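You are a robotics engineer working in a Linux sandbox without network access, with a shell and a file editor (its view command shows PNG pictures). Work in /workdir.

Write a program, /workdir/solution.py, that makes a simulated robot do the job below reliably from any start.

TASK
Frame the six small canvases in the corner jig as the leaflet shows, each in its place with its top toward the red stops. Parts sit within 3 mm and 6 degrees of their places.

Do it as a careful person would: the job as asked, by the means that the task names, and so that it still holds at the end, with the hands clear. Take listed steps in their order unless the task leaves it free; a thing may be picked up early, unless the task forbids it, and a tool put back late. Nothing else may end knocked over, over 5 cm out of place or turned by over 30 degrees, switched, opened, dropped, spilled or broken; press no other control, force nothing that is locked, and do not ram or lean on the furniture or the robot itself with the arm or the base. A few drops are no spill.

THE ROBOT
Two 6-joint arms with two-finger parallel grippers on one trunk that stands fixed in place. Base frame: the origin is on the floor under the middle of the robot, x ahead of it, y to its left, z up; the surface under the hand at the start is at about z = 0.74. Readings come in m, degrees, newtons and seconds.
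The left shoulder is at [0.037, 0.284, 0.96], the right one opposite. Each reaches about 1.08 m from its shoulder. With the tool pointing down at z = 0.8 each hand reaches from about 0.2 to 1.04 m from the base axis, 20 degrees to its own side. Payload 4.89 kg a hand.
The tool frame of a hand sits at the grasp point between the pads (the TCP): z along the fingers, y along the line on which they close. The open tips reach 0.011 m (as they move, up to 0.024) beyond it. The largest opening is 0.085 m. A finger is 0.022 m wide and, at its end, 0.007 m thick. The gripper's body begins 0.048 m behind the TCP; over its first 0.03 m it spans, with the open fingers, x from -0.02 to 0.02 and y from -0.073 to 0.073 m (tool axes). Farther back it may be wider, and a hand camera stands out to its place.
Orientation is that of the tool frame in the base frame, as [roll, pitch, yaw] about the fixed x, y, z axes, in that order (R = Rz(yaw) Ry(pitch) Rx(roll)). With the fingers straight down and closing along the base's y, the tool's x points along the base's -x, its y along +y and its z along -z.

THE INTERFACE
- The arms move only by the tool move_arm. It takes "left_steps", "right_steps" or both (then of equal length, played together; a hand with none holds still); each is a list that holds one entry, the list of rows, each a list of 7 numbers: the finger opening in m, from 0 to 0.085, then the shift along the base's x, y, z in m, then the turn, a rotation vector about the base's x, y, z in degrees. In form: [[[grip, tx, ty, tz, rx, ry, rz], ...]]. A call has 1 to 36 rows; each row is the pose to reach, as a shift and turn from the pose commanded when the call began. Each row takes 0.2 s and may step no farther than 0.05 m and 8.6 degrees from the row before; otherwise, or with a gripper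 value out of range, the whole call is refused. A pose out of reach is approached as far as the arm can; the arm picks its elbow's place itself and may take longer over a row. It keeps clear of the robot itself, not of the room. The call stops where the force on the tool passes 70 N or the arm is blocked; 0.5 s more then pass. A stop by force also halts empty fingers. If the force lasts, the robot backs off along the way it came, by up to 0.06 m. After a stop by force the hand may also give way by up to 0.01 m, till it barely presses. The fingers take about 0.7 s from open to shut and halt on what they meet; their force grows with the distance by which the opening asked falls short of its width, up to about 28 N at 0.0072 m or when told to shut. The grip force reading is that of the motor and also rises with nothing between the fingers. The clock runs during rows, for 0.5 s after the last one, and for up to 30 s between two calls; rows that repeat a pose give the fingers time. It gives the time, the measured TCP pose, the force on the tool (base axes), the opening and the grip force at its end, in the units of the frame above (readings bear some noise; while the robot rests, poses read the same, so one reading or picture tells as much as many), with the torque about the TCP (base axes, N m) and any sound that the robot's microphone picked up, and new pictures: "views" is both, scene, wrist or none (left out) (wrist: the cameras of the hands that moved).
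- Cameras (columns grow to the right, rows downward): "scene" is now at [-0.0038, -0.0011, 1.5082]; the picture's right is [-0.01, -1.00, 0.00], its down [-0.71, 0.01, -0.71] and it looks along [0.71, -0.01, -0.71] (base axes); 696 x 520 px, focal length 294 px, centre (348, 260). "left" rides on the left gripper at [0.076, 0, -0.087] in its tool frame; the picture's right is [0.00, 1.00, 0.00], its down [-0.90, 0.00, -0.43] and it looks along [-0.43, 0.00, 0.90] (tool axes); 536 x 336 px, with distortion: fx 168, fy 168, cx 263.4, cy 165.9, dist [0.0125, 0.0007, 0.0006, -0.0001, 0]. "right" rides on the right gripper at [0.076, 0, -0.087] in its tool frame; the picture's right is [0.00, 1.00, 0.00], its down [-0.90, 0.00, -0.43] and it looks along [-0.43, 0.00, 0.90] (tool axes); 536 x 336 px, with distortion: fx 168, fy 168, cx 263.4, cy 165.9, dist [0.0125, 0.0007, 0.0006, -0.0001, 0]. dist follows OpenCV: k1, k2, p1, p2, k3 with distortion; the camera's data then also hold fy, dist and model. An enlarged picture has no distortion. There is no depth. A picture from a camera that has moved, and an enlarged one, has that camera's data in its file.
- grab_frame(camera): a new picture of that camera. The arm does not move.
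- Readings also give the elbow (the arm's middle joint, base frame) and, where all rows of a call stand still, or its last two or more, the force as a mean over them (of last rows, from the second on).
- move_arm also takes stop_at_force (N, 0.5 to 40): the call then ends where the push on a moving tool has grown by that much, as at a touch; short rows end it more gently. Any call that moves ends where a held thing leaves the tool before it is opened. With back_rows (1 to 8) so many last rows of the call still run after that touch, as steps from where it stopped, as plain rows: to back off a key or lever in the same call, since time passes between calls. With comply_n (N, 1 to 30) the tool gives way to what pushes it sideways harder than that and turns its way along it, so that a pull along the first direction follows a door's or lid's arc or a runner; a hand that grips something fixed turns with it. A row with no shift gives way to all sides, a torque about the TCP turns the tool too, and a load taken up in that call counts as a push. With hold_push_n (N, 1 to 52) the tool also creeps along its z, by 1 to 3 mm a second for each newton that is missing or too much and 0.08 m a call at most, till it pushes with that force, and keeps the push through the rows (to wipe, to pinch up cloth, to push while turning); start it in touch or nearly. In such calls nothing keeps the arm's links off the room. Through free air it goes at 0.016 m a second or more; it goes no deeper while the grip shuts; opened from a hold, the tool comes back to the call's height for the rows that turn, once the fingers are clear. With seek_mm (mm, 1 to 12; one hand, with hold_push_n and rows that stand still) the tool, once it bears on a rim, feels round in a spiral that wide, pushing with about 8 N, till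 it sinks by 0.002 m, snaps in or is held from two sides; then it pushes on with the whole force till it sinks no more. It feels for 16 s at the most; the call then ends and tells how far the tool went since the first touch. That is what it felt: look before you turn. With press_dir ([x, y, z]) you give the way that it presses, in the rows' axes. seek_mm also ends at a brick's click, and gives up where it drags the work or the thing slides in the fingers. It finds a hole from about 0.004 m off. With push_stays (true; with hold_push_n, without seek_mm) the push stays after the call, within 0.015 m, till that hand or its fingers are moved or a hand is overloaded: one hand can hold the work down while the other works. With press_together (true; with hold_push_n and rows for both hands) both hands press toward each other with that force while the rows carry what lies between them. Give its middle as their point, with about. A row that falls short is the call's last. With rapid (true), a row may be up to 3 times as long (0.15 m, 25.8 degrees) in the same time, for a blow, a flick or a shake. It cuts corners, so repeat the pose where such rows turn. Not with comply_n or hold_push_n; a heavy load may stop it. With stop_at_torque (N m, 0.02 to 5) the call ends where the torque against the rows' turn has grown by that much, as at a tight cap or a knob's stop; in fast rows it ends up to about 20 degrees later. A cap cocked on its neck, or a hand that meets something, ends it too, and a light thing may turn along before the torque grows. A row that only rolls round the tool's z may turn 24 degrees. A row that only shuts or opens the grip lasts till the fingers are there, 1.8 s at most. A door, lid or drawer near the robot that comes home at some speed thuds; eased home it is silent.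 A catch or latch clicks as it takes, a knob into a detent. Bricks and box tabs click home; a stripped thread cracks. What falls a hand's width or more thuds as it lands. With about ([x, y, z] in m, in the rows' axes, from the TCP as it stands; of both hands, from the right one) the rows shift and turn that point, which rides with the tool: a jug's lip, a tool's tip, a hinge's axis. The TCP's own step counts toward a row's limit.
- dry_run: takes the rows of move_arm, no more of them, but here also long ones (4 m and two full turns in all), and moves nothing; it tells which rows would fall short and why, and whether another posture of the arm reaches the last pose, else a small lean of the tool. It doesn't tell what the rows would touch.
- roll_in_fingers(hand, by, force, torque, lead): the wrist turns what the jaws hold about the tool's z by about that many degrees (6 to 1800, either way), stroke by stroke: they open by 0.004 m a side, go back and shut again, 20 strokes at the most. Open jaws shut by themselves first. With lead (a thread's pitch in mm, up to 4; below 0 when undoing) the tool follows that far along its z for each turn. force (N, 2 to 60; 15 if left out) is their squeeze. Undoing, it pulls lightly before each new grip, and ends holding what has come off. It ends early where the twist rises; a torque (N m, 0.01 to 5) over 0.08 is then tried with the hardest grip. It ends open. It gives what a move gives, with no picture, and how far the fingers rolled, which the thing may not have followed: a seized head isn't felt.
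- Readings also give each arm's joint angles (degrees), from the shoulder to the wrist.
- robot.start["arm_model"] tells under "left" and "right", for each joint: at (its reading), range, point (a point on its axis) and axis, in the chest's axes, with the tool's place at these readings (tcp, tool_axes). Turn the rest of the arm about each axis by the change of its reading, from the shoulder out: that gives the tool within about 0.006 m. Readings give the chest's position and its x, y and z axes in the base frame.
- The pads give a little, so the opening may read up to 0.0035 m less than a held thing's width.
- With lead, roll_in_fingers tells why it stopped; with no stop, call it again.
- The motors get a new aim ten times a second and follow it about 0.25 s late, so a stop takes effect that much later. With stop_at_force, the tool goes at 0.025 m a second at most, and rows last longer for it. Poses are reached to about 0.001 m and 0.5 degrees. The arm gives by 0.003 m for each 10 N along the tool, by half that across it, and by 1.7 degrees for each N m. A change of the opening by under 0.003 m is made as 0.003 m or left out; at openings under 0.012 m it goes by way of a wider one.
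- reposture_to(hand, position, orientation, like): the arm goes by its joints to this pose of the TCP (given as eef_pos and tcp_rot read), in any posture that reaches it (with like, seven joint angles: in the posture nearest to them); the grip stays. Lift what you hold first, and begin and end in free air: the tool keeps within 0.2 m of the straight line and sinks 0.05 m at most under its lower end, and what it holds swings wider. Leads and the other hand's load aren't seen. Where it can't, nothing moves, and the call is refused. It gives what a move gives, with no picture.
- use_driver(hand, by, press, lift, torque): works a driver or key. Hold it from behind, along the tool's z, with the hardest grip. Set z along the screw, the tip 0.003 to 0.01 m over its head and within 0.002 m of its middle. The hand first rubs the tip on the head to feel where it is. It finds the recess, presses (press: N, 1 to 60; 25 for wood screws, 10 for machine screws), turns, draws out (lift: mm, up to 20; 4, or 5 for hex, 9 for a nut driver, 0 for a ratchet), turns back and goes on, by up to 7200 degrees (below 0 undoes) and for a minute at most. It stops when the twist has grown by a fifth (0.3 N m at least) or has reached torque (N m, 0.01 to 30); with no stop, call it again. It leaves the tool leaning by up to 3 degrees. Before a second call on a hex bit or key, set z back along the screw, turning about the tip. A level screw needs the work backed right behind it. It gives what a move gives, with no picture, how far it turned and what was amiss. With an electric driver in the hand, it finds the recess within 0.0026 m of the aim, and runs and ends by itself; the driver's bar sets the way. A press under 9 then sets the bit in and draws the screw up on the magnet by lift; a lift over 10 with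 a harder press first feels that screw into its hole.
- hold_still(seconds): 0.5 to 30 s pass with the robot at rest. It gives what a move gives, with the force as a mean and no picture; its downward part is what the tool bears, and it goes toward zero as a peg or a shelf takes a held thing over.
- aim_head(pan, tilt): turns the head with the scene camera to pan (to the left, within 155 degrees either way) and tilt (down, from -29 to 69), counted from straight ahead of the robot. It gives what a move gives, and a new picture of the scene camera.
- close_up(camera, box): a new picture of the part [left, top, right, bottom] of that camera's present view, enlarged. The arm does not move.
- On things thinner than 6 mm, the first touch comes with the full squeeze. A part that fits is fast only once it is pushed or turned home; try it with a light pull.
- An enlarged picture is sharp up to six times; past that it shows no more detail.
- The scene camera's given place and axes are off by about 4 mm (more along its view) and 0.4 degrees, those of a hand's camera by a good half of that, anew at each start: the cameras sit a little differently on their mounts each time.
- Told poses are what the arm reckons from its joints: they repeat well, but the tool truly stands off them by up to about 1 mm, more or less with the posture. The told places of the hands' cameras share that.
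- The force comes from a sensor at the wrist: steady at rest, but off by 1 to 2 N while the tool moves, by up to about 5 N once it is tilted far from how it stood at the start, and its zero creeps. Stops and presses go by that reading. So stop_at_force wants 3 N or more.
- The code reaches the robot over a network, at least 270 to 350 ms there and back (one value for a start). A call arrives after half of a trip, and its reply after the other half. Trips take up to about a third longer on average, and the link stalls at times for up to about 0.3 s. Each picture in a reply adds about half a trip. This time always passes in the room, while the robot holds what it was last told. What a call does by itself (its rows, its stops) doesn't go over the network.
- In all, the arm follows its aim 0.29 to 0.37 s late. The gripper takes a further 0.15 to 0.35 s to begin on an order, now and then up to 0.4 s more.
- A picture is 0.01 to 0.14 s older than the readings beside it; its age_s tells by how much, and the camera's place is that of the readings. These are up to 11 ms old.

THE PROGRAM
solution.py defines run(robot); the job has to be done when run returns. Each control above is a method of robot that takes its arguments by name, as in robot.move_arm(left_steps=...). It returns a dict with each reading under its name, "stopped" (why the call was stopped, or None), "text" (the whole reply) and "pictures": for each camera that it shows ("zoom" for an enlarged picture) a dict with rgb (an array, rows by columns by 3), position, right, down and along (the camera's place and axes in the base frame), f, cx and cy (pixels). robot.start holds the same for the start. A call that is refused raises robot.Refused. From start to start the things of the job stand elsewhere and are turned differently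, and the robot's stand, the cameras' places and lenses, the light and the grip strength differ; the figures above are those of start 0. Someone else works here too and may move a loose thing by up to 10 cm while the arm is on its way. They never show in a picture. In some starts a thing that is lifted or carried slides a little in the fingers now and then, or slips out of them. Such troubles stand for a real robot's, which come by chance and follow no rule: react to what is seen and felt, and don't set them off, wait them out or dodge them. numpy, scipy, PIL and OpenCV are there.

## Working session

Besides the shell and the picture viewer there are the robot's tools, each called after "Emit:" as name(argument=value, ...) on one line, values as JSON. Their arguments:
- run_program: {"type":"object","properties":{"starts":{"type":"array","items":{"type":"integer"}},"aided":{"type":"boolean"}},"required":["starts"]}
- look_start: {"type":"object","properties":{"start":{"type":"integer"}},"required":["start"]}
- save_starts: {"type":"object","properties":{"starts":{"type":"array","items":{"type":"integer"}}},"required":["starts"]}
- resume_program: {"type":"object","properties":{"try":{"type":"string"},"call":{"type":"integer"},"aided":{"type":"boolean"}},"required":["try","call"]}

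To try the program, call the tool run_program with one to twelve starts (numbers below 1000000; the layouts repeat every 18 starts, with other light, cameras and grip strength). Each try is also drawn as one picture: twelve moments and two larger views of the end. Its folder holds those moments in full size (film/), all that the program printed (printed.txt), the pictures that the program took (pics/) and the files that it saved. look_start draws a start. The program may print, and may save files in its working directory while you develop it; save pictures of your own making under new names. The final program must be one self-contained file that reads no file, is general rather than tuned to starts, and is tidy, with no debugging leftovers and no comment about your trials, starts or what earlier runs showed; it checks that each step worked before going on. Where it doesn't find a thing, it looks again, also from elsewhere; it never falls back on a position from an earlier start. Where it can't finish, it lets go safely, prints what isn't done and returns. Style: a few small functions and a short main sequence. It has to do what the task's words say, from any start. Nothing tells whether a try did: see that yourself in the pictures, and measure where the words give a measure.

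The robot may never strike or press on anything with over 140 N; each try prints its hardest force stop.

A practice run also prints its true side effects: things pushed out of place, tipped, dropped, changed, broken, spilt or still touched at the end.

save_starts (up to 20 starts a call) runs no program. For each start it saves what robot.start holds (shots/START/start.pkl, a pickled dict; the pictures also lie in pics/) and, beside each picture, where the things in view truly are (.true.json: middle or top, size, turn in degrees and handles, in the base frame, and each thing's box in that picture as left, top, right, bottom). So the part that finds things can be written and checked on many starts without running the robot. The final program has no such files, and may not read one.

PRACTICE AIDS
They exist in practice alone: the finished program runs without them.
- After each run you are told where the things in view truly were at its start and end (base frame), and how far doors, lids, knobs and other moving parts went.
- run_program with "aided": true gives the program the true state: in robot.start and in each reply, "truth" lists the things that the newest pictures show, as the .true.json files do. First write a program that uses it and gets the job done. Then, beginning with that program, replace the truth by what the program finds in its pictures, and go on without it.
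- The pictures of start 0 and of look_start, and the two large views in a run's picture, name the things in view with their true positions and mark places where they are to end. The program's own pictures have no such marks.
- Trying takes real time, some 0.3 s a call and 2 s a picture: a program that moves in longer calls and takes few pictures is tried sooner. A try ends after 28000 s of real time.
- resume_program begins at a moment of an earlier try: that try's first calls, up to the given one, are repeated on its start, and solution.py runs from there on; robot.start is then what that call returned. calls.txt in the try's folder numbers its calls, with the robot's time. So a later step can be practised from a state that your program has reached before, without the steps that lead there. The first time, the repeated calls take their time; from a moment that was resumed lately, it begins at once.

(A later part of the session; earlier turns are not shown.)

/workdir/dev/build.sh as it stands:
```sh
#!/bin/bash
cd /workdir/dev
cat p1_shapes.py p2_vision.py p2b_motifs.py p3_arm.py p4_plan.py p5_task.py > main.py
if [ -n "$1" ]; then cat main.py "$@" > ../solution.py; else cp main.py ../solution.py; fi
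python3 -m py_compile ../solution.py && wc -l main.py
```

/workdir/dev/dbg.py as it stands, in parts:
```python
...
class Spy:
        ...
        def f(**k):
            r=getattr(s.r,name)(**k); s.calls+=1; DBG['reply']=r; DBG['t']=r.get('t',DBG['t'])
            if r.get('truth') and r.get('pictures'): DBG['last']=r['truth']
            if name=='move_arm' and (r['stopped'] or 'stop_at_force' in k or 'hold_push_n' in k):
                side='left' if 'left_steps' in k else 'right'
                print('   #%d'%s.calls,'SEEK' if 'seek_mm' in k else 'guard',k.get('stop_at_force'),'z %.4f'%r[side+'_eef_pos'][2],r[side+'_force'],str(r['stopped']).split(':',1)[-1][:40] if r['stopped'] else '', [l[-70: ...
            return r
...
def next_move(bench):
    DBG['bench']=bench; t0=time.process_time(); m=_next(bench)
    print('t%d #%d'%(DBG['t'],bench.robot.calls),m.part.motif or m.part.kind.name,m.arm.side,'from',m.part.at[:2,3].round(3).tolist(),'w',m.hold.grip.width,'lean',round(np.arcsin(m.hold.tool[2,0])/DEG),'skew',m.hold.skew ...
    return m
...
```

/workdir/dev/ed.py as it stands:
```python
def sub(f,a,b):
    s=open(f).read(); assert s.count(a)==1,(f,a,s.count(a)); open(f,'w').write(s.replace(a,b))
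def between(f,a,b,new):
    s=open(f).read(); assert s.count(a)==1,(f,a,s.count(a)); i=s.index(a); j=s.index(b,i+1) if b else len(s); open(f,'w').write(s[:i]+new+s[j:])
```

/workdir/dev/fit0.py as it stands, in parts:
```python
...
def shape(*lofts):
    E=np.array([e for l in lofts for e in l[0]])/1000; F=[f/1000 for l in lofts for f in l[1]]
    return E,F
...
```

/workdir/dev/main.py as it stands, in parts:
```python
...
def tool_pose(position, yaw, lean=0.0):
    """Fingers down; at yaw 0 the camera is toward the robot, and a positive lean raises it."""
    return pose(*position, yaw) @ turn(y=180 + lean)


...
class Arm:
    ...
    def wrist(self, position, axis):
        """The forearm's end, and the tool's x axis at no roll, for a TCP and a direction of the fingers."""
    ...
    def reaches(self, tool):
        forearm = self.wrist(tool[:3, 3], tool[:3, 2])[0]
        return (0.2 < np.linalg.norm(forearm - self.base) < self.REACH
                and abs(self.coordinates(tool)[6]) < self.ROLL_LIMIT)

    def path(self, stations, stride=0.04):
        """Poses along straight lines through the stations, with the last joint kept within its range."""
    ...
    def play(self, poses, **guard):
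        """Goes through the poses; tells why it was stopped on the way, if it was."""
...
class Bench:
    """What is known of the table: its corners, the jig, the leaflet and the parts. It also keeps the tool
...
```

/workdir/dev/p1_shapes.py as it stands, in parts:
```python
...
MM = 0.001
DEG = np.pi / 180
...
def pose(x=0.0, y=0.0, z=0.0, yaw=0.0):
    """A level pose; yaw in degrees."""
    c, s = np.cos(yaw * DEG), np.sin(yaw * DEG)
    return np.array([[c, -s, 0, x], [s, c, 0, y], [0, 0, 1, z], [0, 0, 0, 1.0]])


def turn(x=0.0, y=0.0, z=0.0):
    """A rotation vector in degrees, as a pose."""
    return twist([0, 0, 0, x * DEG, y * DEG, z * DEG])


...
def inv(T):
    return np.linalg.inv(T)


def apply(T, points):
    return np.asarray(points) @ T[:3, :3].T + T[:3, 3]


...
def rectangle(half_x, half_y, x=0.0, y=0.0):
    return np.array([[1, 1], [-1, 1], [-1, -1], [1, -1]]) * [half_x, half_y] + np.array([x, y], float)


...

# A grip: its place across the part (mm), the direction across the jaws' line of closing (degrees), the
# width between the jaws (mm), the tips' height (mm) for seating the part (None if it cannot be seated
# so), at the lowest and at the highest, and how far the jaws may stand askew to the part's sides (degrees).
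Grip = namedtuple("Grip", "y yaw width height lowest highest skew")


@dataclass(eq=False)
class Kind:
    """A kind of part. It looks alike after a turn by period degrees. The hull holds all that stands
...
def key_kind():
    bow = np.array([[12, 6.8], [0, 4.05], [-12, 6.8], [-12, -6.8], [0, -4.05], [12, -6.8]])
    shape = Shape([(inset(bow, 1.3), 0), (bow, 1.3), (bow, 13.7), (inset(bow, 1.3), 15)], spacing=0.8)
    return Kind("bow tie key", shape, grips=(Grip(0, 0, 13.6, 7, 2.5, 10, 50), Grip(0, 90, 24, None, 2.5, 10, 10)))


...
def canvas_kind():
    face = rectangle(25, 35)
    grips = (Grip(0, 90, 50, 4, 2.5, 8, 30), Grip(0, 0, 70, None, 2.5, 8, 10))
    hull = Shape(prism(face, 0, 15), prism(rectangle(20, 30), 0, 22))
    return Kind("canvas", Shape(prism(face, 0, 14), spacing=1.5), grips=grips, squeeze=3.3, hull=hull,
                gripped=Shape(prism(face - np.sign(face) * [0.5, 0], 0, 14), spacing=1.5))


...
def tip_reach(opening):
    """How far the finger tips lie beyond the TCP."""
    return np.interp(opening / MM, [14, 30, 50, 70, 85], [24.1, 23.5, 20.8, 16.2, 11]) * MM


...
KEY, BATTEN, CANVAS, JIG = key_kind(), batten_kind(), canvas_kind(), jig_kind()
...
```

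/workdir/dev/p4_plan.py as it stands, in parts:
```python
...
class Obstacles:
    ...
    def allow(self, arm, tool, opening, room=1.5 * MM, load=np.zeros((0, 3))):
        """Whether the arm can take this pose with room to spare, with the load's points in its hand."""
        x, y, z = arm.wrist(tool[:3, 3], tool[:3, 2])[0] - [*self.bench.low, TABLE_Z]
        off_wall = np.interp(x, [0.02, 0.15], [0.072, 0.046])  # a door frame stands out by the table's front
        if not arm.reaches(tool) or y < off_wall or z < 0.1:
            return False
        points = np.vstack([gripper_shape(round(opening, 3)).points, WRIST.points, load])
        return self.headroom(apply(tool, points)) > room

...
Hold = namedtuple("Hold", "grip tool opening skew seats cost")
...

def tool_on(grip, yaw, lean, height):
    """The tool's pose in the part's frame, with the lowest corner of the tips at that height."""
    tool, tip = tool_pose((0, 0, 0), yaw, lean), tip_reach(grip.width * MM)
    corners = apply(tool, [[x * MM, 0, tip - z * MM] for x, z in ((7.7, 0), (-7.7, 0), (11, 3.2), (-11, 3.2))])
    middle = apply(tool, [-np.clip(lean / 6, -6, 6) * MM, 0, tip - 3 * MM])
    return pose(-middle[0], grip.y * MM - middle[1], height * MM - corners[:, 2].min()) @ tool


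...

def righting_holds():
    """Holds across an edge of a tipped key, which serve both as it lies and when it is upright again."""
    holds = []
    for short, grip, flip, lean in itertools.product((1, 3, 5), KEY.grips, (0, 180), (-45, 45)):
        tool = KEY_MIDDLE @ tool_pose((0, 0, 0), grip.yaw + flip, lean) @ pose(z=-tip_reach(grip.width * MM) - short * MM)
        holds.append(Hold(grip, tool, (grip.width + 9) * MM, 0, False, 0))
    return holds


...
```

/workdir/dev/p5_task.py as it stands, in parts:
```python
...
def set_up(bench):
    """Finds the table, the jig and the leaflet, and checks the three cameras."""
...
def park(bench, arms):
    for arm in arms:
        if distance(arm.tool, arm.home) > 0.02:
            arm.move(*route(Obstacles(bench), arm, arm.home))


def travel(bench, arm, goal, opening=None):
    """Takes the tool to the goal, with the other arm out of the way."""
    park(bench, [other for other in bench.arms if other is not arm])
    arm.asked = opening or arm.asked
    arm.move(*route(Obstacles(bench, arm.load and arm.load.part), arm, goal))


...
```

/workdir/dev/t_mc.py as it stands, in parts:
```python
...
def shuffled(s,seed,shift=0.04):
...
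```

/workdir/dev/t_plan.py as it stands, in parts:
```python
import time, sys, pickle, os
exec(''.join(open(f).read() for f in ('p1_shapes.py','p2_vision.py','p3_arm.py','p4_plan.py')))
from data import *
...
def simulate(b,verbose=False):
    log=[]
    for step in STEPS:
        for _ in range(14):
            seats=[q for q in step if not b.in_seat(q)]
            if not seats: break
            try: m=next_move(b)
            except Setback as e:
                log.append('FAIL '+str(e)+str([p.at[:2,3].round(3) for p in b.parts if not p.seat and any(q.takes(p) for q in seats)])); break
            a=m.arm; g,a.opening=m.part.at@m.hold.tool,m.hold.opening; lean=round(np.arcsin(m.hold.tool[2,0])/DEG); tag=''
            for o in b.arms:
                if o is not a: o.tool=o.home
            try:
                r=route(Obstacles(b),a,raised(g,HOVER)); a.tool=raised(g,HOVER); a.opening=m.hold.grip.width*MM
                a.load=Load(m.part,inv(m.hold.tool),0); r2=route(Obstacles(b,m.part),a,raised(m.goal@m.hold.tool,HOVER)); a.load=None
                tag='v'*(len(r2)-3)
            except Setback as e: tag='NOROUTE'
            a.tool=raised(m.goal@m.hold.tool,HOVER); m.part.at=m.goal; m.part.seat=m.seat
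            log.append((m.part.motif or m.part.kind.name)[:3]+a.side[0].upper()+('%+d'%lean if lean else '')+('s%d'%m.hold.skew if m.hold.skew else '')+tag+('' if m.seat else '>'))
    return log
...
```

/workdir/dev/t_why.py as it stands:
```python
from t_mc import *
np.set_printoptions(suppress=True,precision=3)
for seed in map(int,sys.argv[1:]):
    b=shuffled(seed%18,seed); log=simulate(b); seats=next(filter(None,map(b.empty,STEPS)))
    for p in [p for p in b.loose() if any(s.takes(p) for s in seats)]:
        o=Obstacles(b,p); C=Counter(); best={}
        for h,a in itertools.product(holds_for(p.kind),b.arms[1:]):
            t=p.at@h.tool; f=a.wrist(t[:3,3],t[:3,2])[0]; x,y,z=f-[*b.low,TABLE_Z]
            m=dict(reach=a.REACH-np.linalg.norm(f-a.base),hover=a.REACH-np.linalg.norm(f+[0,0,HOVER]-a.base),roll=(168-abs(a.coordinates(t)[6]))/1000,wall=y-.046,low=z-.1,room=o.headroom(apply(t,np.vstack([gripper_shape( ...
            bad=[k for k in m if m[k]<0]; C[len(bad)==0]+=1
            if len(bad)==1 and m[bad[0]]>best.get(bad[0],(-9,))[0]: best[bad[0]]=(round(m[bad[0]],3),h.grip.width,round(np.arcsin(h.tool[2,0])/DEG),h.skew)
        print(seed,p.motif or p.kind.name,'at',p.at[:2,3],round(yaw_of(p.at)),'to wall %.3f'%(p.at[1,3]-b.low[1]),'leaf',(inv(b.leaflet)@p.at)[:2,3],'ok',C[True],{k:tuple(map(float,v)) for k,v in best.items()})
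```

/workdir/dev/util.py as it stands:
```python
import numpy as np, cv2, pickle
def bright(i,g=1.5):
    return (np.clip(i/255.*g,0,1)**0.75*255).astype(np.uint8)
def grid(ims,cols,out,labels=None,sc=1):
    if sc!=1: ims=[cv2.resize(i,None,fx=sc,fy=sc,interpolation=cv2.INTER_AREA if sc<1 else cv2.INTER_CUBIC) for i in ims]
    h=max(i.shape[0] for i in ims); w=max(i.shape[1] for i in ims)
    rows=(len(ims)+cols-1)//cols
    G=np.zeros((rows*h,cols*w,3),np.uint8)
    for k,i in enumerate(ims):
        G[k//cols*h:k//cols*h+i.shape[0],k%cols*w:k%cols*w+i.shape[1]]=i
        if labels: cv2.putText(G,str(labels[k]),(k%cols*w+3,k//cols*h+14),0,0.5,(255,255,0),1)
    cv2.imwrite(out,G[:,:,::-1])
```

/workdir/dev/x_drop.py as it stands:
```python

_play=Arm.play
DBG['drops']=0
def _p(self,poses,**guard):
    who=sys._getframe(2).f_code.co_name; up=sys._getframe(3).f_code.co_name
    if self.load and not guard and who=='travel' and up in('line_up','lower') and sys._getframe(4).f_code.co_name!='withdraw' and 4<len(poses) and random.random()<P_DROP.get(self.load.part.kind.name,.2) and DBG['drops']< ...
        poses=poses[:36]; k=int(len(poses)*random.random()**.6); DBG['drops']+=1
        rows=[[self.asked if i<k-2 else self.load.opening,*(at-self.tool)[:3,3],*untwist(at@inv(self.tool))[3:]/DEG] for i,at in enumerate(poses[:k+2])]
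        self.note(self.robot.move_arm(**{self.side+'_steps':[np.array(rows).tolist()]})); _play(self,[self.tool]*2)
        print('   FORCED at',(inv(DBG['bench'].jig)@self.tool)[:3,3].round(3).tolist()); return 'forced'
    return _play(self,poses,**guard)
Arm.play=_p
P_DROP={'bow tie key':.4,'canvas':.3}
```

```bash
cd /workdir/dev; export OMP_NUM_THREADS=1; mkdir -p old3; cp p*.py old3/; python3 - <<'E'
from ed import *
between('p4_plan.py',"def tool_on(","def righting_holds",'''def tool_on(grip, yaw, lean, cant, height):
    """The tool's pose in the part's frame, with the lowest corner of the tips at that height."""
    tool, tip = tool_pose((0, 0, 0), yaw, lean) @ turn(x=cant), tip_reach(grip.width * MM) / MM
    corners = [np.c_[rectangle(x, grip.width / 2 + 8), np.full(4, tip - z)] for x, z in ((7.7, 0), (11, 3.2))]
    lowest = apply(tool, np.vstack(corners))[:, 2].min()
    middle = apply(tool, [-np.clip(lean / 6, -6, 6), 0, tip - 3])
    return pose(*np.array([-middle[0], grip.y - middle[1], height - lowest]) * MM) @ tool


@functools.lru_cache(maxsize=None)
def holds_for(kind):
    """All ways to hold a kind of part, the surest first."""
    holds, leans = [], range(-kind.most_lean, kind.most_lean + 1, 3)
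    for rank, grip in enumerate(kind.grips):
        slants = [(0, grip.highest - grip.lowest), (0, 0)] + [(side * cant, 0) for cant in grip.cants for side in (1, -1)]
        for skew in range(-grip.skew, grip.skew + 1, 10):
            along, across, z = apply(inv(pose(0, grip.y * MM, 0, grip.yaw + skew)), kind.shape.points).T / MM
            width = 2 * np.abs(across[(np.abs(along) < 15) & (np.abs(across) < 45) & (z > grip.lowest)]).max()
            for flip, lean, (cant, higher) in itertools.product((0, 180), leans, set(slants)):
                seats = bool(grip.height) and not (lean or skew or cant or higher)
                height = grip.height if seats else grip.lowest + higher
                cost = rank + abs(lean) / 10 + abs(skew) / (15 if kind is KEY else 5) + 2 * higher + abs(cant)
                tool = tool_on(grip, grip.yaw + skew + flip, lean, cant, height)
                holds.append(Hold(grip, tool, min(width + 9, 85) * MM, skew, seats, cost))
    return sorted(holds, key=lambda hold: hold.cost)


''')
between('p1_shapes.py',"# A grip: its place","@dataclass(eq=False)\nclass Kind",'''# A grip: its place across the part (mm), the direction across the jaws' line of closing (degrees), the
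# width between the jaws (mm), the tips' height (mm) for seating the part (None if it cannot be seated
# so), at the lowest and at the highest, how far the jaws may stand askew to the part's sides (degrees),
# and the angles by which one finger may stand lower than the other where the room is tight.
Grip = namedtuple("Grip", "y yaw width height lowest highest skew cants", defaults=[()])


''')
sub('p1_shapes.py',"""    return Kind("bow tie key", shape, grips=(Grip(0, 0, 13.6, 7, 2.5, 10, 50), Grip(0, 90, 24, None, 2.5, 10, 10)))""",
"""    grips = Grip(0, 0, 13.6, 7, 2.5, 10, 50, (8, 16, 24)), Grip(0, 90, 24, None, 2.5, 10, 10, (8, 14))
    return Kind("bow tie key", shape, grips=grips)""")
sub('p1_shapes.py',"(Grip(0, 90, 50, 4, 2.5, 8, 30), Grip(0, 0, 70, None, 2.5, 8, 10))","Grip(0, 90, 50, 4, 2.5, 8, 30, (4, 7)), Grip(0, 0, 70, None, 2.5, 8, 10, (3, 5))")
sub('p4_plan.py',"[0.072, 0.046]","[0.072, 0.043]")
sub('t_why.py',"y-.046","y-.043")
sub('t_plan.py',"('s%d'%m.hold.skew if m.hold.skew else '')","('s%d'%m.hold.skew if m.hold.skew else '')+('c%d'%round(np.arcsin(m.hold.tool[2,1])/DEG) if abs(m.hold.tool[2,1])>.01 else '')")
sub('dbg.py',"'skew',m.hold.skew,","'skew',m.hold.skew,'cant',round(np.arcsin(m.hold.tool[2,1])/DEG),")
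E
cat > t_mc2.py <<'E'
from t_mc import *
import re
for seed in map(int,sys.argv[1:]):
    t0=time.time(); log=simulate(shuffled(seed%18,seed)); print(seed,round(time.time()-t0),[l[:24] for l in log if re.search(r'FAIL|NOROUTE|c-?\d|s-?30',l)],flush=True)
E
(timeout 500 python3 t_mc2.py 2 9 31 33 49 13 > /tmp/w1.txt 2>&1 &) ; timeout 500 python3 t_mc2.py 56 74 92 93 103 5; sleep 15; cat /tmp/w1.txt
```

```text
56 8 ['ginR-9s-10c-4vv>']
74 5 ['danR+45s-30>', 'ginR-18c-4v>']
92 5 ['FAIL no ginkgo canvas wa']
93 5 ['ginR-27s-30c-4v>']
103 11 []
5 4 []
2 8 ['danR+33s10c-3>']
9 5 ['danR+42s10c-4>']
31 7 ['bowR-18s-50c-15v>']
33 4 ['zebR-3c-3v>']
49 6 []
13 7 []
```

```bash
cd /workdir/dev; export OMP_NUM_THREADS=1; python3 - <<'E'
from ed import *
sub('p4_plan.py',"[0.072, 0.043]","[0.072, 0.046]")
sub('t_why.py',"y-.043","y-.046")
E
(timeout 560 python3 t_mc2.py 2 9 31 33 49 56 74 92 93 103 $(seq 200 250) > /tmp/w1.txt 2>&1 &) ; timeout 560 python3 t_mc2.py $(seq 251 315) > /tmp/w2.txt 2>&1; sleep 10; cat /tmp/w1.txt /tmp/w2.txt | grep -v '\[\]' | tr '\n' ';'; cat /tmp/w1.txt /tmp/w2.txt | wc -l
```

```text
2 10 ['danR+33s10c-3>', 'ginR-9c-5v>'];9 7 ['danR+42s10c-4>'];31 9 ['bowR-18s-50c-15v>'];33 6 ['zebR-3c-3v>'];49 8 ['bowR-21c7v>'];56 6 ['ginR-9s-10c-4vvvv>'];74 7 ['danR+45s-30>', 'ginR-12s10c-4v>'];92 7 ['FAIL no ginkgo canvas wa'];93 7 ['ginR-30s-30c-3>'];103 10 ['bowR-24s-40c7v>'];200 7 ['FAIL no ginkgo canvas wa'];201 8 ['ginR-42s-10c-4>'];203 7 ['bowL-33s30>'];208 4 ['ginR-15s-30c-4v>'];218 8 ['ginR-6s-30c-7v>'];222 11 ['danR+21s30c-4v>'];229 7 ['bowR+18s-20c8v>', 'zebR-27s-30>'];232 8 ['danR+27s30>'];237 6 ['bowRs-30>'];242 7 ['FAIL no zebra canvas was', 'FAIL no zebra canvas was'];247 9 ['bowR+21s-30v>', 'ladL+42s30>'];254 8 ['ginR-6s-10c-4v>'];261 5 ['danR+42s-30>'];272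 7 ['ginR+12c-4v>'];279 8 ['danR+36s30>'];283 12 ['zebR-6c4v>', 'bowR+9c-24v>'];290 7 ['ginRc-7v>'];291 8 ['ginR+18c-5v>'];296 6 ['zebR+6c3v>'];298 5 ['ginR-15s-10c-3>'];303 6 ['zebR-9s-10c-5v>'];308 9 ['ginR-15s-30c-7vvvvv>'];125
```

```bash
cd /workdir/dev; export OMP_NUM_THREADS=1; timeout 400 python3 t_why.py 200 242 92; python3 - <<'E'
from t_mc import *
b=shuffled(242%18,242); print(simulate(b))
E
```

```text
200 ginkgo at [ 1.005 -0.367] 68 to wall 0.210 leaf [ 0.146 -0.26 ] ok 0 {'room': (-0.133, 70.0, -15.0, 0.0), 'wall': (-0.001, 70.0, -15.0, 0.0)}
242 zebra at [ 0.959 -0.404] 114 to wall 0.177 leaf [ 0.093 -0.272] ok 0 {'room': (-0.025, 50.0, -6.0, 30.0), 'wall': (-0.002, 70.0, -3.0, 10.0)}
92 ginkgo at [ 1.022 -0.37 ] -175 to wall 0.207 leaf [ 0.164 -0.262] ok 0 {'room': (-0.145, 50.0, -15.0, -30.0), 'wall': (-0.006, 50.0, -18.0, -30.0)}
['lonL', 'lonR', 'shoR', 'shoL', 'bowR', 'bowR', 'bowL', 'bowR+12>', 'bowR', 'batL', 'batR-9>', 'batR', 'danR+15>', 'danR', 'ladL+15v>', 'ladR', 'FAIL no zebra canvas was found within reach[array([ 0.959, -0.404])]', 'FAIL no zebra canvas was found within reach[array([0.868, 0.307]), array([0.754, 0.183]), array([ 0.648, -0.537])]']
```

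```bash
cd /workdir/dev; cat > x_wall2.py <<'E'

def run(robot):
    spy=Spy(robot); bench=Bench(spy); set_up(bench); arm=bench.arms[1]
    print('edge',bench.low.round(4).tolist(),'jig',bench.jig[:2,3].round(4).tolist())
    for dx,yaw,lean,z in ((0.05,0,0,.84),(0.17,0,0,.82),(0.27,0,-25,.82),(0.25,40,-35,.82),(-0.1,0,0,.82)):
        for y in np.arange(-0.3,-0.7,-0.001):
            t=tool_pose((bench.jig[0,3]+dx,y,z),yaw,lean)
            if arm.wrist(t[:3,3],t[:3,2])[0][1]-bench.low[1]<0.056: break
        if not arm.reaches(t): print('skip',dx); continue
        try: travel(bench,arm,pose(0,0.02)@t)
        except Setback: continue
        arm.play(arm.path([arm.tool,t],0.004)); log=[]
        for k in range(1,15):
            g=pose(0,-0.002*k)@t; st=arm.play([g,g]); f=arm.wrist(arm.tool[:3,3],arm.tool[:3,2])[0]
            lag=(arm.tool-g)[1,3]; log.append('%.1f(%.1f)'%((f[1]-bench.low[1])*1000,lag*1000))
            if st or lag>0.0012: break
        print(dx,yaw,lean,'fx %.2f fz %.2f'%(f[0]-bench.low[0],f[2]),log[-4:],st)
        arm.play(arm.path([arm.tool,pose(0,0.02)@t],0.01))
    park(bench,bench.arms); print(' '*2600+'.')
E
./build.sh dbg.py x_wall2.py
```

```text
1387 main.py
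```

Emit:
run_program(starts=[2], aided=true)

```text
start 2: the program crashed; ended at 122 s after 62 calls; force stops 0; side effects: none; picture: runs/026_start2/film.png
truly, at the start (base frame, m): long frame bar middle [0.562, -0.066, 0.752], turned 89.0 degrees; short frame bar middle [0.67, 0.168, 0.752], turned -72.0 degrees; long frame bar middle [0.657, -0.303, 0.752], turned -4.0 degrees; short frame bar middle [0.665, -0.371, 0.752], turned 0.0 degrees; bow tie key middle [0.886, -0.52, 0.747], turned -138.0 degrees; bow tie key middle [0.748, -0.559, 0.747], turned 51.0 degrees; bow tie key middle [0.662, 0.372, 0.747], turned -26.0 degrees; bow tie key middle [0.706, 0.333, 0.747], turned 108.0 degrees; mounting batten middle [0.876, 0.399, 0.748], turned 11.0 degrees; mounting batten middle [0.664, -0.472, 0.748], turned 6.0 degrees; dandelion canvas middle [0.983, -0.507, 0.751], turned -133.0 degrees; zebra canvas middle [0.853, -0.415, 0.748], turned -144.0 degrees; ladybird canvas middle [0.953, 0.256, 0.751], turned -88.0 degrees; leopard canvas middle [0.795, 0.219, 0.748], turned 29.0 degrees; ginkgo canvas middle [0.982, -0.389, 0.748], turned -14.0 degrees; knot canvas middle [0.793, 0.119, 0.75], turned -112.0 degrees
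truly, at the end (base frame, m): long frame bar middle [0.562, -0.066, 0.752], turned 89.0 degrees; short frame bar middle [0.67, 0.168, 0.752], turned -72.0 degrees; long frame bar middle [0.657, -0.303, 0.752], turned -4.0 degrees; short frame bar middle [0.665, -0.371, 0.752], turned 0.0 degrees; bow tie key middle [0.886, -0.52, 0.747], turned -138.0 degrees; bow tie key middle [0.748, -0.559, 0.747], turned 51.0 degrees; bow tie key middle [0.662, 0.372, 0.747], turned -26.0 degrees; bow tie key middle [0.706, 0.333, 0.747], turned 108.0 degrees; mounting batten middle [0.876, 0.399, 0.748], turned 11.0 degrees; mounting batten middle [0.664, -0.472, 0.748], turned 6.0 degrees; dandelion canvas middle [0.983, -0.507, 0.751], turned -133.0 degrees; zebra canvas middle [0.853, -0.415, 0.748], turned -144.0 degrees; ladybird canvas middle [0.953, 0.256, 0.751], turned -88.0 degrees; leopard canvas middle [0.795, 0.219, 0.748], turned 29.0 degrees; ginkgo canvas middle [0.982, -0.389, 0.748], turned -14.0 degrees; knot canvas middle [0.793, 0.119, 0.75], turned -112.0 degrees
   fit1 calibrate 0.61 [0.3 -1.0 -1.8|0.0 -0.0 -0.0] f363
   fit2 check_hand_camera 0.79 [-1.0 -4.6 -0.8|0.0 0.0 0.2] f222
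   fit3 calibrate 0.62 [-0.3 -2.6 -0.4|0.1 -0.0 -0.2] f353
   fit4 check_hand_camera 0.70 [0.7 -1.1 0.7|0.0 0.0 -0.2] f220
   fit5 calibrate 0.66 [-4.3 6.0 4.0|0.4 -0.0 0.0] f981
   fit6 set_up 0.83 [-17.0 -0.5 0.0|0.0 0.0 -0.4] f301
edge [0.505, -0.583] jig [0.7163, -0.1057]
0.05 0 0 fx 0.14 fz 1.08 ['43.6(0.3)', '42.0(0.3)', '42.2(0.1)', '42.1(4.0)'] None
0.17 0 0 fx 0.26 fz 1.06 ['48.8(0.8)', '44.5(-0.2)', '44.3(-0.5)', '42.4(1.4)'] None
0.27 0 -25 fx 0.27 fz 1.00 ['44.7(0.4)', '43.6(0.0)', '43.5(0.0)', '42.9(4.2)'] None
0.25 40 -35 fx 0.24 fz 0.98 ['52.0(0.2)', '50.2(0.3)', '49.7(0.8)', '48.3(2.5)'] None
   SETBACK no free way for the arm
   SETBACK the right arm did not arrive: it fell short
Traceback (most recent call last):
  File "solution.py", line 1511, in run
    park(bench,bench.arms); print(' '*2600+'.')
    ~~~~^^^^^^^^^^^^^^^^^^
  File "solution.py", line 1212, in park
    arm.move(*route(Obstacles(bench), arm, arm.home))
    ~~~~~~~~^^^^^^^^^^^^^^^^^^^^^^^^^^^^^^^^^^^^^^^^^
  File "solution.py", line 712, in move
    raise Setback(f"the {self.side} arm did not arrive: {stopped or 'it fell short'}")
<run_path>.Setback: the right arm did not arrive: it fell short
```

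```bash
cd /workdir/runs; grep -v "fit[0-9]" 026*/printed.txt | cut -c1-220 | grep -v '^ *\.$'
```

```text
edge [0.505, -0.583] jig [0.7163, -0.1057]
0.05 0 0 fx 0.14 fz 1.08 ['43.6(0.3)', '42.0(0.3)', '42.2(0.1)', '42.1(4.0)'] None
0.17 0 0 fx 0.26 fz 1.06 ['48.8(0.8)', '44.5(-0.2)', '44.3(-0.5)', '42.4(1.4)'] None
0.27 0 -25 fx 0.27 fz 1.00 ['44.7(0.4)', '43.6(0.0)', '43.5(0.0)', '42.9(4.2)'] None
0.25 40 -35 fx 0.24 fz 0.98 ['52.0(0.2)', '50.2(0.3)', '49.7(0.8)', '48.3(2.5)'] None
   SETBACK no free way for the arm
   SETBACK the right arm did not arrive: it fell short
Traceback (most recent call last):
  File "solution.py", line 1511, in run
    park(bench,bench.arms); print(' '*2600+'.')
    ~~~~^^^^^^^^^^^^^^^^^^
  File "solution.py", line 1212, in park
    arm.move(*route(Obstacles(bench), arm, arm.home))
    ~~~~~~~~^^^^^^^^^^^^^^^^^^^^^^^^^^^^^^^^^^^^^^^^^
  File "solution.py", line 712, in move
    raise Setback(f"the {self.side} arm did not arrive: {stopped or 'it fell short'}")
<run_path>.Setback: the right arm did not arrive: it fell short
```

```bash
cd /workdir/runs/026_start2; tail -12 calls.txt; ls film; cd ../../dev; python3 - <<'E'
from util import *
import glob
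fs=sorted(glob.glob('/workdir/runs/026_start2/film/*'))
ims=[cv2.imread(f)[:,:,::-1] for f in fs[-6:]]
grid(ims,3,'/tmp/g.png',labels=[f.split('/')[-1] for f in fs[-6:]],sc=0.62)
E
```

```text
51 90.7 s move_arm
52 92.1 s move_arm
53 93.4 s move_arm
54 95.2 s move_arm
55 99.6 s move_arm
56 101.7 s move_arm
57 103.1 s move_arm
58 104.4 s move_arm
59 105.8 s move_arm
60 107.1 s move_arm
61 108.7 s move_arm
62 121.9 s move_arm
00_0s.png
01_16s.png
02_25s.png
03_36s.png
04_48s.png
05_53s.png
06_66s.png
07_72s.png
08_85s.png
09_100s.png
10_106s.png
11_122s.png
```

View /tmp/g.png

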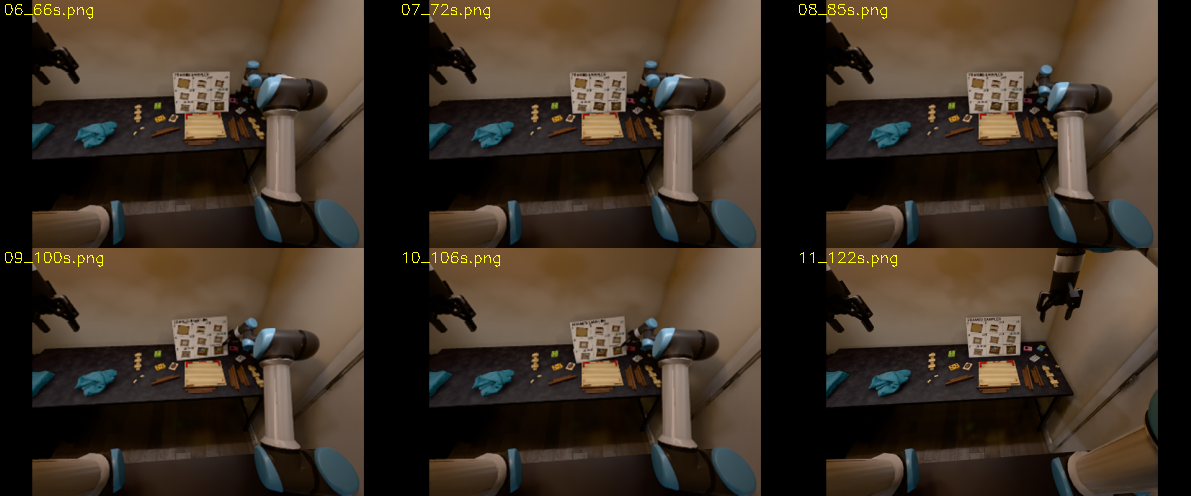

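```bash
cd /workdir/dev; export OMP_NUM_THREADS=1; (timeout 400 python3 t_plan.py 0 1 2 3 4 5 6 7 8 > /tmp/w1.txt 2>&1 &) ; timeout 400 python3 t_plan.py 9 10 11 12 13 14 15 16 17 > /tmp/w2.txt; sleep 10; cat /tmp/w1.txt /tmp/w2.txt | awk '{printf "%s:",$1; for(i=5;i<=NF;i++) if($i ~ /FAIL|NOROUTE|c-?[0-9]|s-?[2-5]0/) printf " %s",$i; printf "; "}'; ./build.sh dbg.py x_drop.py
```

```text
0:; 1:; 2:; 3:; 4:; 5: danR+27s20>; 6:; 7:; 8:; 9: danR-48s-30>; 10:; 11:; 12:; 13: bowR-33s-20v>; 14:; 15:; 16:; 17:; 1387 main.py
```

Emit:
run_program(starts=[23,27,31,21,38,34], aided=true)

```text
start 23: the program ran to its end; ended at 1822 s after 978 calls; force stops 0; side effects: none; picture: runs/027_start23/film.png
truly, at the start (base frame, m): long frame bar middle [0.697, 0.039, 0.752], turned 8.0 degrees; short frame bar middle [0.804, 0.159, 0.752], turned 6.0 degrees; long frame bar middle [0.711, -0.353, 0.752], turned -2.0 degrees; short frame bar middle [0.73, -0.417, 0.752], turned 0.0 degrees; bow tie key middle [0.649, -0.592, 0.747], turned -59.0 degrees; bow tie key middle [0.742, -0.578, 0.747], turned -160.0 degrees; bow tie key middle [0.966, 0.124, 0.747], turned 45.0 degrees; bow tie key middle [0.815, 0.228, 0.747], turned -13.0 degrees; mounting batten middle [0.728, 0.376, 0.748], turned 9.0 degrees; mounting batten middle [0.741, -0.517, 0.748], turned 3.0 degrees; dandelion canvas middle [1.028, -0.512, 0.751], turned 179.0 degrees; zebra canvas middle [0.938, -0.415, 0.748], turned -84.0 degrees; ladybird canvas middle [0.638, 0.148, 0.751], turned -123.0 degrees; leopard canvas middle [0.898, 0.293, 0.748], turned -32.0 degrees; ginkgo canvas middle [0.905, -0.537, 0.748], turned -60.0 degrees; knot canvas middle [0.888, 0.068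, 0.75], turned -70.0 degrees
truly, at the end (base frame, m): long frame bar middle [0.686, -0.155, 0.761], turned -90.0 degrees; short frame bar middle [0.766, -0.06, 0.761], turned -180.0 degrees; long frame bar middle [0.844, -0.155, 0.761], turned 90.0 degrees; short frame bar middle [0.765, -0.25, 0.761], turned 0.0 degrees; bow tie key middle [0.836, -0.068, 0.756], turned 135.0 degrees; bow tie key middle [0.694, -0.068, 0.756], turned 43.0 degrees; mounting batten middle [0.723, -0.156, 0.765], turned -90.0 degrees; mounting batten middle [0.808, -0.155, 0.765], turned 90.0 degrees; dandelion canvas middle [0.808, -0.089, 0.776], turned -90.0 degrees; zebra canvas middle [0.808, -0.155, 0.773], turned -90.0 degrees; ladybird canvas middle [0.808, -0.221, 0.776], turned -90.0 degrees; leopard canvas middle [0.723, -0.09, 0.773], turned -90.0 degrees; ginkgo canvas middle [0.723, -0.156, 0.773], turned -90.0 degrees; knot canvas middle [0.722, -0.222, 0.775], turned -90.0 degrees
                                                                                                                                                                                                                                                                                                                                                                                                                                                                                                                                                                                                                                                                                                                                                                                                                                                                                                                                                                                                                                                                                                                                                                                                                                                                                                                                                                                                                                                    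                                                                                                                                                                                                                                                                                                                                                                                                                                                                                                                                                                                                                                                                                                                                                                                                                                                                                                                                                                                                                                                                                                                                              .

start 27: the program ran to its end; ended at 3017 s after 1199 calls; force stops 0; side effects: sm key4 on the floor; picture: runs/027_start27/film.png
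truly, at the start (base frame, m): long frame bar middle [0.7, 0.09, 0.752], turned -4.0 degrees; short frame bar middle [0.69, 0.161, 0.752], turned -1.0 degrees; long frame bar middle [0.693, -0.304, 0.752], turned 2.0 degrees; short frame bar middle [0.72, -0.379, 0.752], turned -2.0 degrees; bow tie key middle [0.688, -0.522, 0.747], turned 112.0 degrees; bow tie key middle [0.799, -0.546, 0.747], turned 157.0 degrees; bow tie key middle [0.854, 0.345, 0.747], turned -66.0 degrees; bow tie key middle [0.603, 0.361, 0.747], turned 174.0 degrees; mounting batten middle [0.71, 0.245, 0.748], turned -2.0 degrees; mounting batten middle [0.713, -0.463, 0.748], turned -2.0 degrees; dandelion canvas middle [1.046, -0.507, 0.751], turned -89.0 degrees; zebra canvas middle [0.878, -0.502, 0.748], turned -144.0 degrees; ladybird canvas middle [1.012, 0.209, 0.751], turned -86.0 degrees; leopard canvas middle [0.711, 0.353, 0.748], turned -68.0 degrees; ginkgo canvas middle [0.881, -0.318, 0.748], turned 12.0 degrees; knot canvas middle [0.874, 0.083, 0.75], turned -8.0 degrees
truly, at the end (base frame, m): long frame bar middle [0.686, -0.105, 0.761], turned -90.0 degrees; short frame bar middle [0.765, -0.01, 0.761], turned -180.0 degrees; long frame bar middle [0.844, -0.105, 0.761], turned 90.0 degrees; short frame bar middle [0.765, -0.2, 0.761], turned 0.0 degrees; bow tie key middle [0.745, -0.282, 0.752], turned -113.0 degrees; bow tie key middle [0.694, -0.192, 0.756], turned 134.0 degrees; bow tie key middle [0.836, -0.018, 0.756], turned -46.0 degrees; bow tie key middle [0.499, 0.389, 0.007], turned -146.0 degrees; mounting batten middle [0.71, 0.245, 0.748], turned -2.0 degrees; mounting batten middle [0.713, -0.463, 0.748], turned -2.0 degrees; dandelion canvas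 middle [1.046, -0.507, 0.751], turned -89.0 degrees; zebra canvas middle [0.878, -0.502, 0.748], turned -144.0 degrees; ladybird canvas middle [1.012, 0.209, 0.751], turned -86.0 degrees; leopard canvas middle [0.711, 0.353, 0.748], turned -68.0 degrees; ginkgo canvas middle [0.881, -0.318, 0.748], turned 12.0 degrees; knot canvas middle [0.874, 0.083, 0.75], turned -8.0 degrees
                                                                                                                                                                                                                                                                                                                                                                                                                                                                                                                                                                                                                                                                                                                                                                                                                                                                                                                                                                                                                                                                                                                                                                                                                                                                                                                                                                                                                                                                                                                                                                                                                                                                                                                                                                                                                                                                                                                                                                                                                                                                                                 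                                                                                                                                                                                                                                                                                                                                                                                                                                                                                                 .

start 31: the program ran to its end; ended at 2240 s after 1056 calls; force stops 0; side effects: none; picture: runs/027_start31/film.png
truly, at the start (base frame, m): long frame bar middle [0.703, 0.08, 0.752], turned -4.0 degrees; short frame bar middle [0.583, -0.138, 0.752], turned -88.0 degrees; long frame bar middle [0.718, -0.337, 0.752], turned -7.0 degrees; short frame bar middle [0.703, -0.433, 0.752], turned 2.0 degrees; bow tie key middle [0.798, -0.611, 0.747], turned -170.0 degrees; bow tie key middle [1.089, -0.467, 0.747], turned -162.0 degrees; bow tie key middle [0.92, 0.271, 0.747], turned 115.0 degrees; bow tie key middle [0.819, 0.277, 0.747], turned -85.0 degrees; mounting batten middle [0.736, 0.199, 0.748], turned 5.0 degrees; mounting batten middle [0.741, -0.519, 0.748], turned -5.0 degrees; dandelion canvas middle [0.905, -0.566, 0.751], turned -85.0 degrees; zebra canvas middle [1.007, -0.492, 0.748], turned 42.0 degrees; ladybird canvas middle [0.983, 0.125, 0.751], turned 40.0 degrees; leopard canvas middle [0.718, 0.304, 0.748], turned 108.0 degrees; ginkgo canvas middle [0.874, -0.435, 0.748], turned -106.0 degrees; knot canvas middle [0.885, 0.1, 0.75], turned -95.0 degrees
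truly, at the end (base frame, m): long frame bar middle [0.686, -0.155, 0.761], turned -90.0 degrees; short frame bar middle [0.765, -0.06, 0.761], turned -180.0 degrees; long frame bar middle [0.844, -0.155, 0.761], turned 90.0 degrees; short frame bar middle [0.766, -0.25, 0.761], turned 0.0 degrees; bow tie key middle [0.694, -0.242, 0.756], turned 136.0 degrees; bow tie key middle [0.836, -0.068, 0.756], turned 134.0 degrees; bow tie key middle [0.694, -0.068, 0.756], turned -135.0 degrees; mounting batten middle [0.723, -0.156, 0.765], turned -90.0 degrees; mounting batten middle [0.755, -0.324, 0.748], turned 8.0 degrees; dandelion canvas middle [0.744, -0.46, 0.751], turned -90.0 degrees; zebra canvas middle [1.007, -0.492, 0.748], turned 42.0 degrees; ladybird canvas middle [0.983, 0.125, 0.751], turned 40.0 degrees; leopard canvas middle [0.718, 0.304, 0.748], turned 108.0 degrees; ginkgo canvas middle [0.874, -0.435, 0.748], turned -106.0 degrees; knot canvas middle [0.885, 0.1, 0.75], turned -95.0 degrees
                                                                                                                                                                                                                                                                                                                                                                                                                                                                                                                                                                                                                                                                                                                                                                                                                                                                                                                                                                                                                                                                                                                                                                                                                                                                                                                                                                                                                       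                                                                                                                                                                                                                                                                                                                                                                                                                                                                                                                                                                                                                                                                                                                                                                                                                                                                                                                                                                                                                                                                                                                                                                           .

start 21: the program ran to its end; ended at 6689 s after 2778 calls; force stops 0; side effects: sm key4 on the floor; picture: runs/027_start21/film.png
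truly, at the start (base frame, m): long frame bar middle [0.73, 0.084, 0.752], turned 5.0 degrees; short frame bar middle [0.699, 0.162, 0.752], turned 4.0 degrees; long frame bar middle [0.716, -0.275, 0.752], turned 6.0 degrees; short frame bar middle [0.674, -0.375, 0.752], turned -3.0 degrees; bow tie key middle [0.863, -0.306, 0.747], turned -116.0 degrees; bow tie key middle [0.929, -0.526, 0.747], turned -17.0 degrees; bow tie key middle [0.995, 0.187, 0.747], turned -13.0 degrees; bow tie key middle [0.597, 0.234, 0.747], turned 22.0 degrees; mounting batten middle [0.695, 0.325, 0.748], turned 83.0 degrees; mounting batten middle [0.701, -0.461, 0.748], turned 2.0 degrees; dandelion canvas middle [0.739, -0.54, 0.751], turned -98.0 degrees; zebra canvas middle [0.888, -0.388, 0.748], turned 3.0 degrees; ladybird canvas middle [1.038, 0.264, 0.751], turned -145.0 degrees; leopard canvas middle [0.898, 0.21, 0.748], turned 27.0 degrees; ginkgo canvas middle [1.045, -0.442, 0.748], turned 146.0 degrees; knot canvas middle [0.804, 0.377, 0.75], turned 154.0 degrees
truly, at the end (base frame, m): long frame bar middle [0.844, -0.105, 0.761], turned 90.0 degrees; short frame bar middle [0.765, -0.01, 0.761], turned 180.0 degrees; long frame bar middle [0.686, -0.105, 0.761], turned -90.0 degrees; short frame bar middle [0.766, -0.2, 0.761], turned 0.0 degrees; bow tie key middle [0.837, -0.192, 0.756], turned -135.0 degrees; bow tie key middle [0.867, -0.363, 0.763], turned -26.0 degrees; bow tie key middle [0.694, -0.018, 0.756], turned 45.0 degrees; bow tie key middle [1.036, 0.746, 0.007], turned -122.0 degrees; mounting batten middle [0.695, 0.325, 0.748], turned 83.0 degrees; mounting batten middle [0.701, -0.461, 0.748], turned 2.0 degrees; dandelion canvas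 middle [0.739, -0.54, 0.751], turned -98.0 degrees; zebra canvas middle [0.888, -0.388, 0.748], turned 3.0 degrees; ladybird canvas middle [1.038, 0.264, 0.751], turned -145.0 degrees; leopard canvas middle [0.898, 0.21, 0.748], turned 27.0 degrees; ginkgo canvas middle [1.045, -0.442, 0.748], turned 146.0 degrees; knot canvas middle [0.804, 0.377, 0.75], turned 154.0 degrees
                                                                                                                                                                                                                                                                                                                                                                                                                                                                                                                                                                                                                                                                                                                                                                                                                                                                                                                                                                                                                                                                                                                                                                                                                                                                                                                                                                                                                                                                                                                                                                                                                                                                                                                                                                                                                                                                                                                                                                                                                                                                                                    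                                                                                                                                                                                                                                                                                                                                                                                                                                                                                              .

start 38: the program ran to its end; ended at 2045 s after 1082 calls; force stops 0; side effects: none; picture: runs/027_start38/film.png
truly, at the start (base frame, m): long frame bar middle [0.562, -0.066, 0.752], turned 89.0 degrees; short frame bar middle [0.67, 0.168, 0.752], turned -72.0 degrees; long frame bar middle [0.657, -0.303, 0.752], turned -4.0 degrees; short frame bar middle [0.665, -0.371, 0.752], turned 0.0 degrees; bow tie key middle [0.886, -0.52, 0.747], turned -138.0 degrees; bow tie key middle [0.748, -0.559, 0.747], turned 51.0 degrees; bow tie key middle [0.662, 0.372, 0.747], turned -26.0 degrees; bow tie key middle [0.706, 0.333, 0.747], turned 108.0 degrees; mounting batten middle [0.876, 0.399, 0.748], turned 11.0 degrees; mounting batten middle [0.664, -0.472, 0.748], turned 6.0 degrees; dandelion canvas middle [0.983, -0.507, 0.751], turned -133.0 degrees; zebra canvas middle [0.853, -0.415, 0.748], turned -144.0 degrees; ladybird canvas middle [0.953, 0.256, 0.751], turned -88.0 degrees; leopard canvas middle [0.795, 0.219, 0.748], turned 29.0 degrees; ginkgo canvas middle [0.982, -0.389, 0.748], turned -14.0 degrees; knot canvas middle [0.793, 0.119, 0.75], turned -112.0 degrees
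truly, at the end (base frame, m): long frame bar middle [0.794, -0.105, 0.761], turned 90.0 degrees; short frame bar middle [0.715, -0.01, 0.761], turned -180.0 degrees; long frame bar middle [0.636, -0.106, 0.761], turned -90.0 degrees; short frame bar middle [0.715, -0.2, 0.761], turned 0.0 degrees; bow tie key middle [0.644, -0.019, 0.756], turned -136.0 degrees; bow tie key middle [0.786, -0.192, 0.756], turned 45.0 degrees; bow tie key middle [0.786, -0.018, 0.756], turned -45.0 degrees; bow tie key middle [0.644, -0.192, 0.756], turned -43.0 degrees; mounting batten middle [0.672, -0.106, 0.765], turned -90.0 degrees; mounting batten middle [0.757, -0.105, 0.765], turned 90.0 degrees; dandelion canvas middle [0.757, -0.039, 0.776], turned -90.0 degrees; zebra canvas middle [0.757, -0.105, 0.773], turned -90.0 degrees; ladybird canvas middle [0.756, -0.171, 0.776], turned -90.0 degrees; leopard canvas middle [0.672, -0.04, 0.773], turned -90.0 degrees; ginkgo canvas middle [0.673, -0.106, 0.773], turned -90.0 degrees; knot canvas middle [0.672, -0.172, 0.775], turned -90.0 degrees
                                                                                                                                                                                                                                                                                                                                                                                                                                                                                                                                                                                                                                                                                                                                                                                                                                                                                                                                                                                                                                                                                                                                                                                                                                                                                                                                                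                                                                                                                                                                                                                                                                                                                                                                                                                                                                                                                                                                                                                                                                                                                                                                                                                                                                                                                                                                                                                                                                                                                                                                                                                                                  .

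start 34: the program ran to its end; ended at 3101 s after 1081 calls; force stops 0; side effects: none; picture: runs/027_start34/film.png
truly, at the start (base frame, m): long frame bar middle [0.597, -0.043, 0.752], turned -85.0 degrees; short frame bar middle [0.705, 0.139, 0.752], turned -4.0 degrees; long frame bar middle [0.715, -0.305, 0.752], turned -3.0 degrees; short frame bar middle [0.715, -0.371, 0.752], turned 0.0 degrees; bow tie key middle [0.603, -0.243, 0.747], turned 73.0 degrees; bow tie key middle [0.806, -0.554, 0.747], turned 48.0 degrees; bow tie key middle [0.682, 0.329, 0.747], turned -66.0 degrees; bow tie key middle [0.597, 0.289, 0.747], turned 157.0 degrees; mounting batten middle [0.722, 0.436, 0.748], turned -153.0 degrees; mounting batten middle [0.693, -0.452, 0.748], turned 2.0 degrees; dandelion canvas middle [0.982, -0.511, 0.751], turned 30.0 degrees; zebra canvas middle [0.946, -0.339, 0.748], turned -102.0 degrees; ladybird canvas middle [0.788, 0.274, 0.751], turned 73.0 degrees; leopard canvas middle [1.073, 0.365, 0.748], turned 60.0 degrees; ginkgo canvas middle [0.881, -0.434, 0.748], turned -79.0 degrees; knot canvas middle [0.913, 0.269, 0.75], turned -7.0 degrees
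truly, at the end (base frame, m): long frame bar middle [0.639, -0.063, 0.764], turned -90.0 degrees; short frame bar middle [0.705, 0.139, 0.752], turned -4.0 degrees; long frame bar middle [0.844, -0.105, 0.761], turned 90.0 degrees; short frame bar middle [0.715, -0.371, 0.752], turned 0.0 degrees; bow tie key middle [0.603, -0.243, 0.747], turned 73.0 degrees; bow tie key middle [0.806, -0.554, 0.747], turned 48.0 degrees; bow tie key middle [0.682, 0.329, 0.747], turned -66.0 degrees; bow tie key middle [0.597, 0.289, 0.747], turned 157.0 degrees; mounting batten middle [0.722, 0.436, 0.748], turned -153.0 degrees; mounting batten middle [0.693, -0.452, 0.748], turned 2.0 degrees; dandelion canvas middle [0.982, -0.511, 0.751], turned 30.0 degrees; zebra canvas middle [0.946, -0.339, 0.748], turned -102.0 degrees; ladybird canvas middle [0.788, 0.274, 0.751], turned 73.0 degrees; leopard canvas middle [1.073, 0.365, 0.748], turned 60.0 degrees; ginkgo canvas middle [0.881, -0.434, 0.748], turned -79.0 degrees; knot canvas middle [0.913, 0.269, 0.75], turned -7.0 degrees
                                                                                                                                                                                                                                                                                                                                                                                                                                                                                                                                                                                                                                                                                                                                                                                                                                                                                                                                                                                                                                                                                                                                                                                                                                                                                                                                                           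                                                                                                                                                                                                                                                                                                                                                                                                                                                                                                                                                                                                                                                                                                                                                                                                                                                                                                                                                                                                                                                                                                                                                                                                                                       .
```

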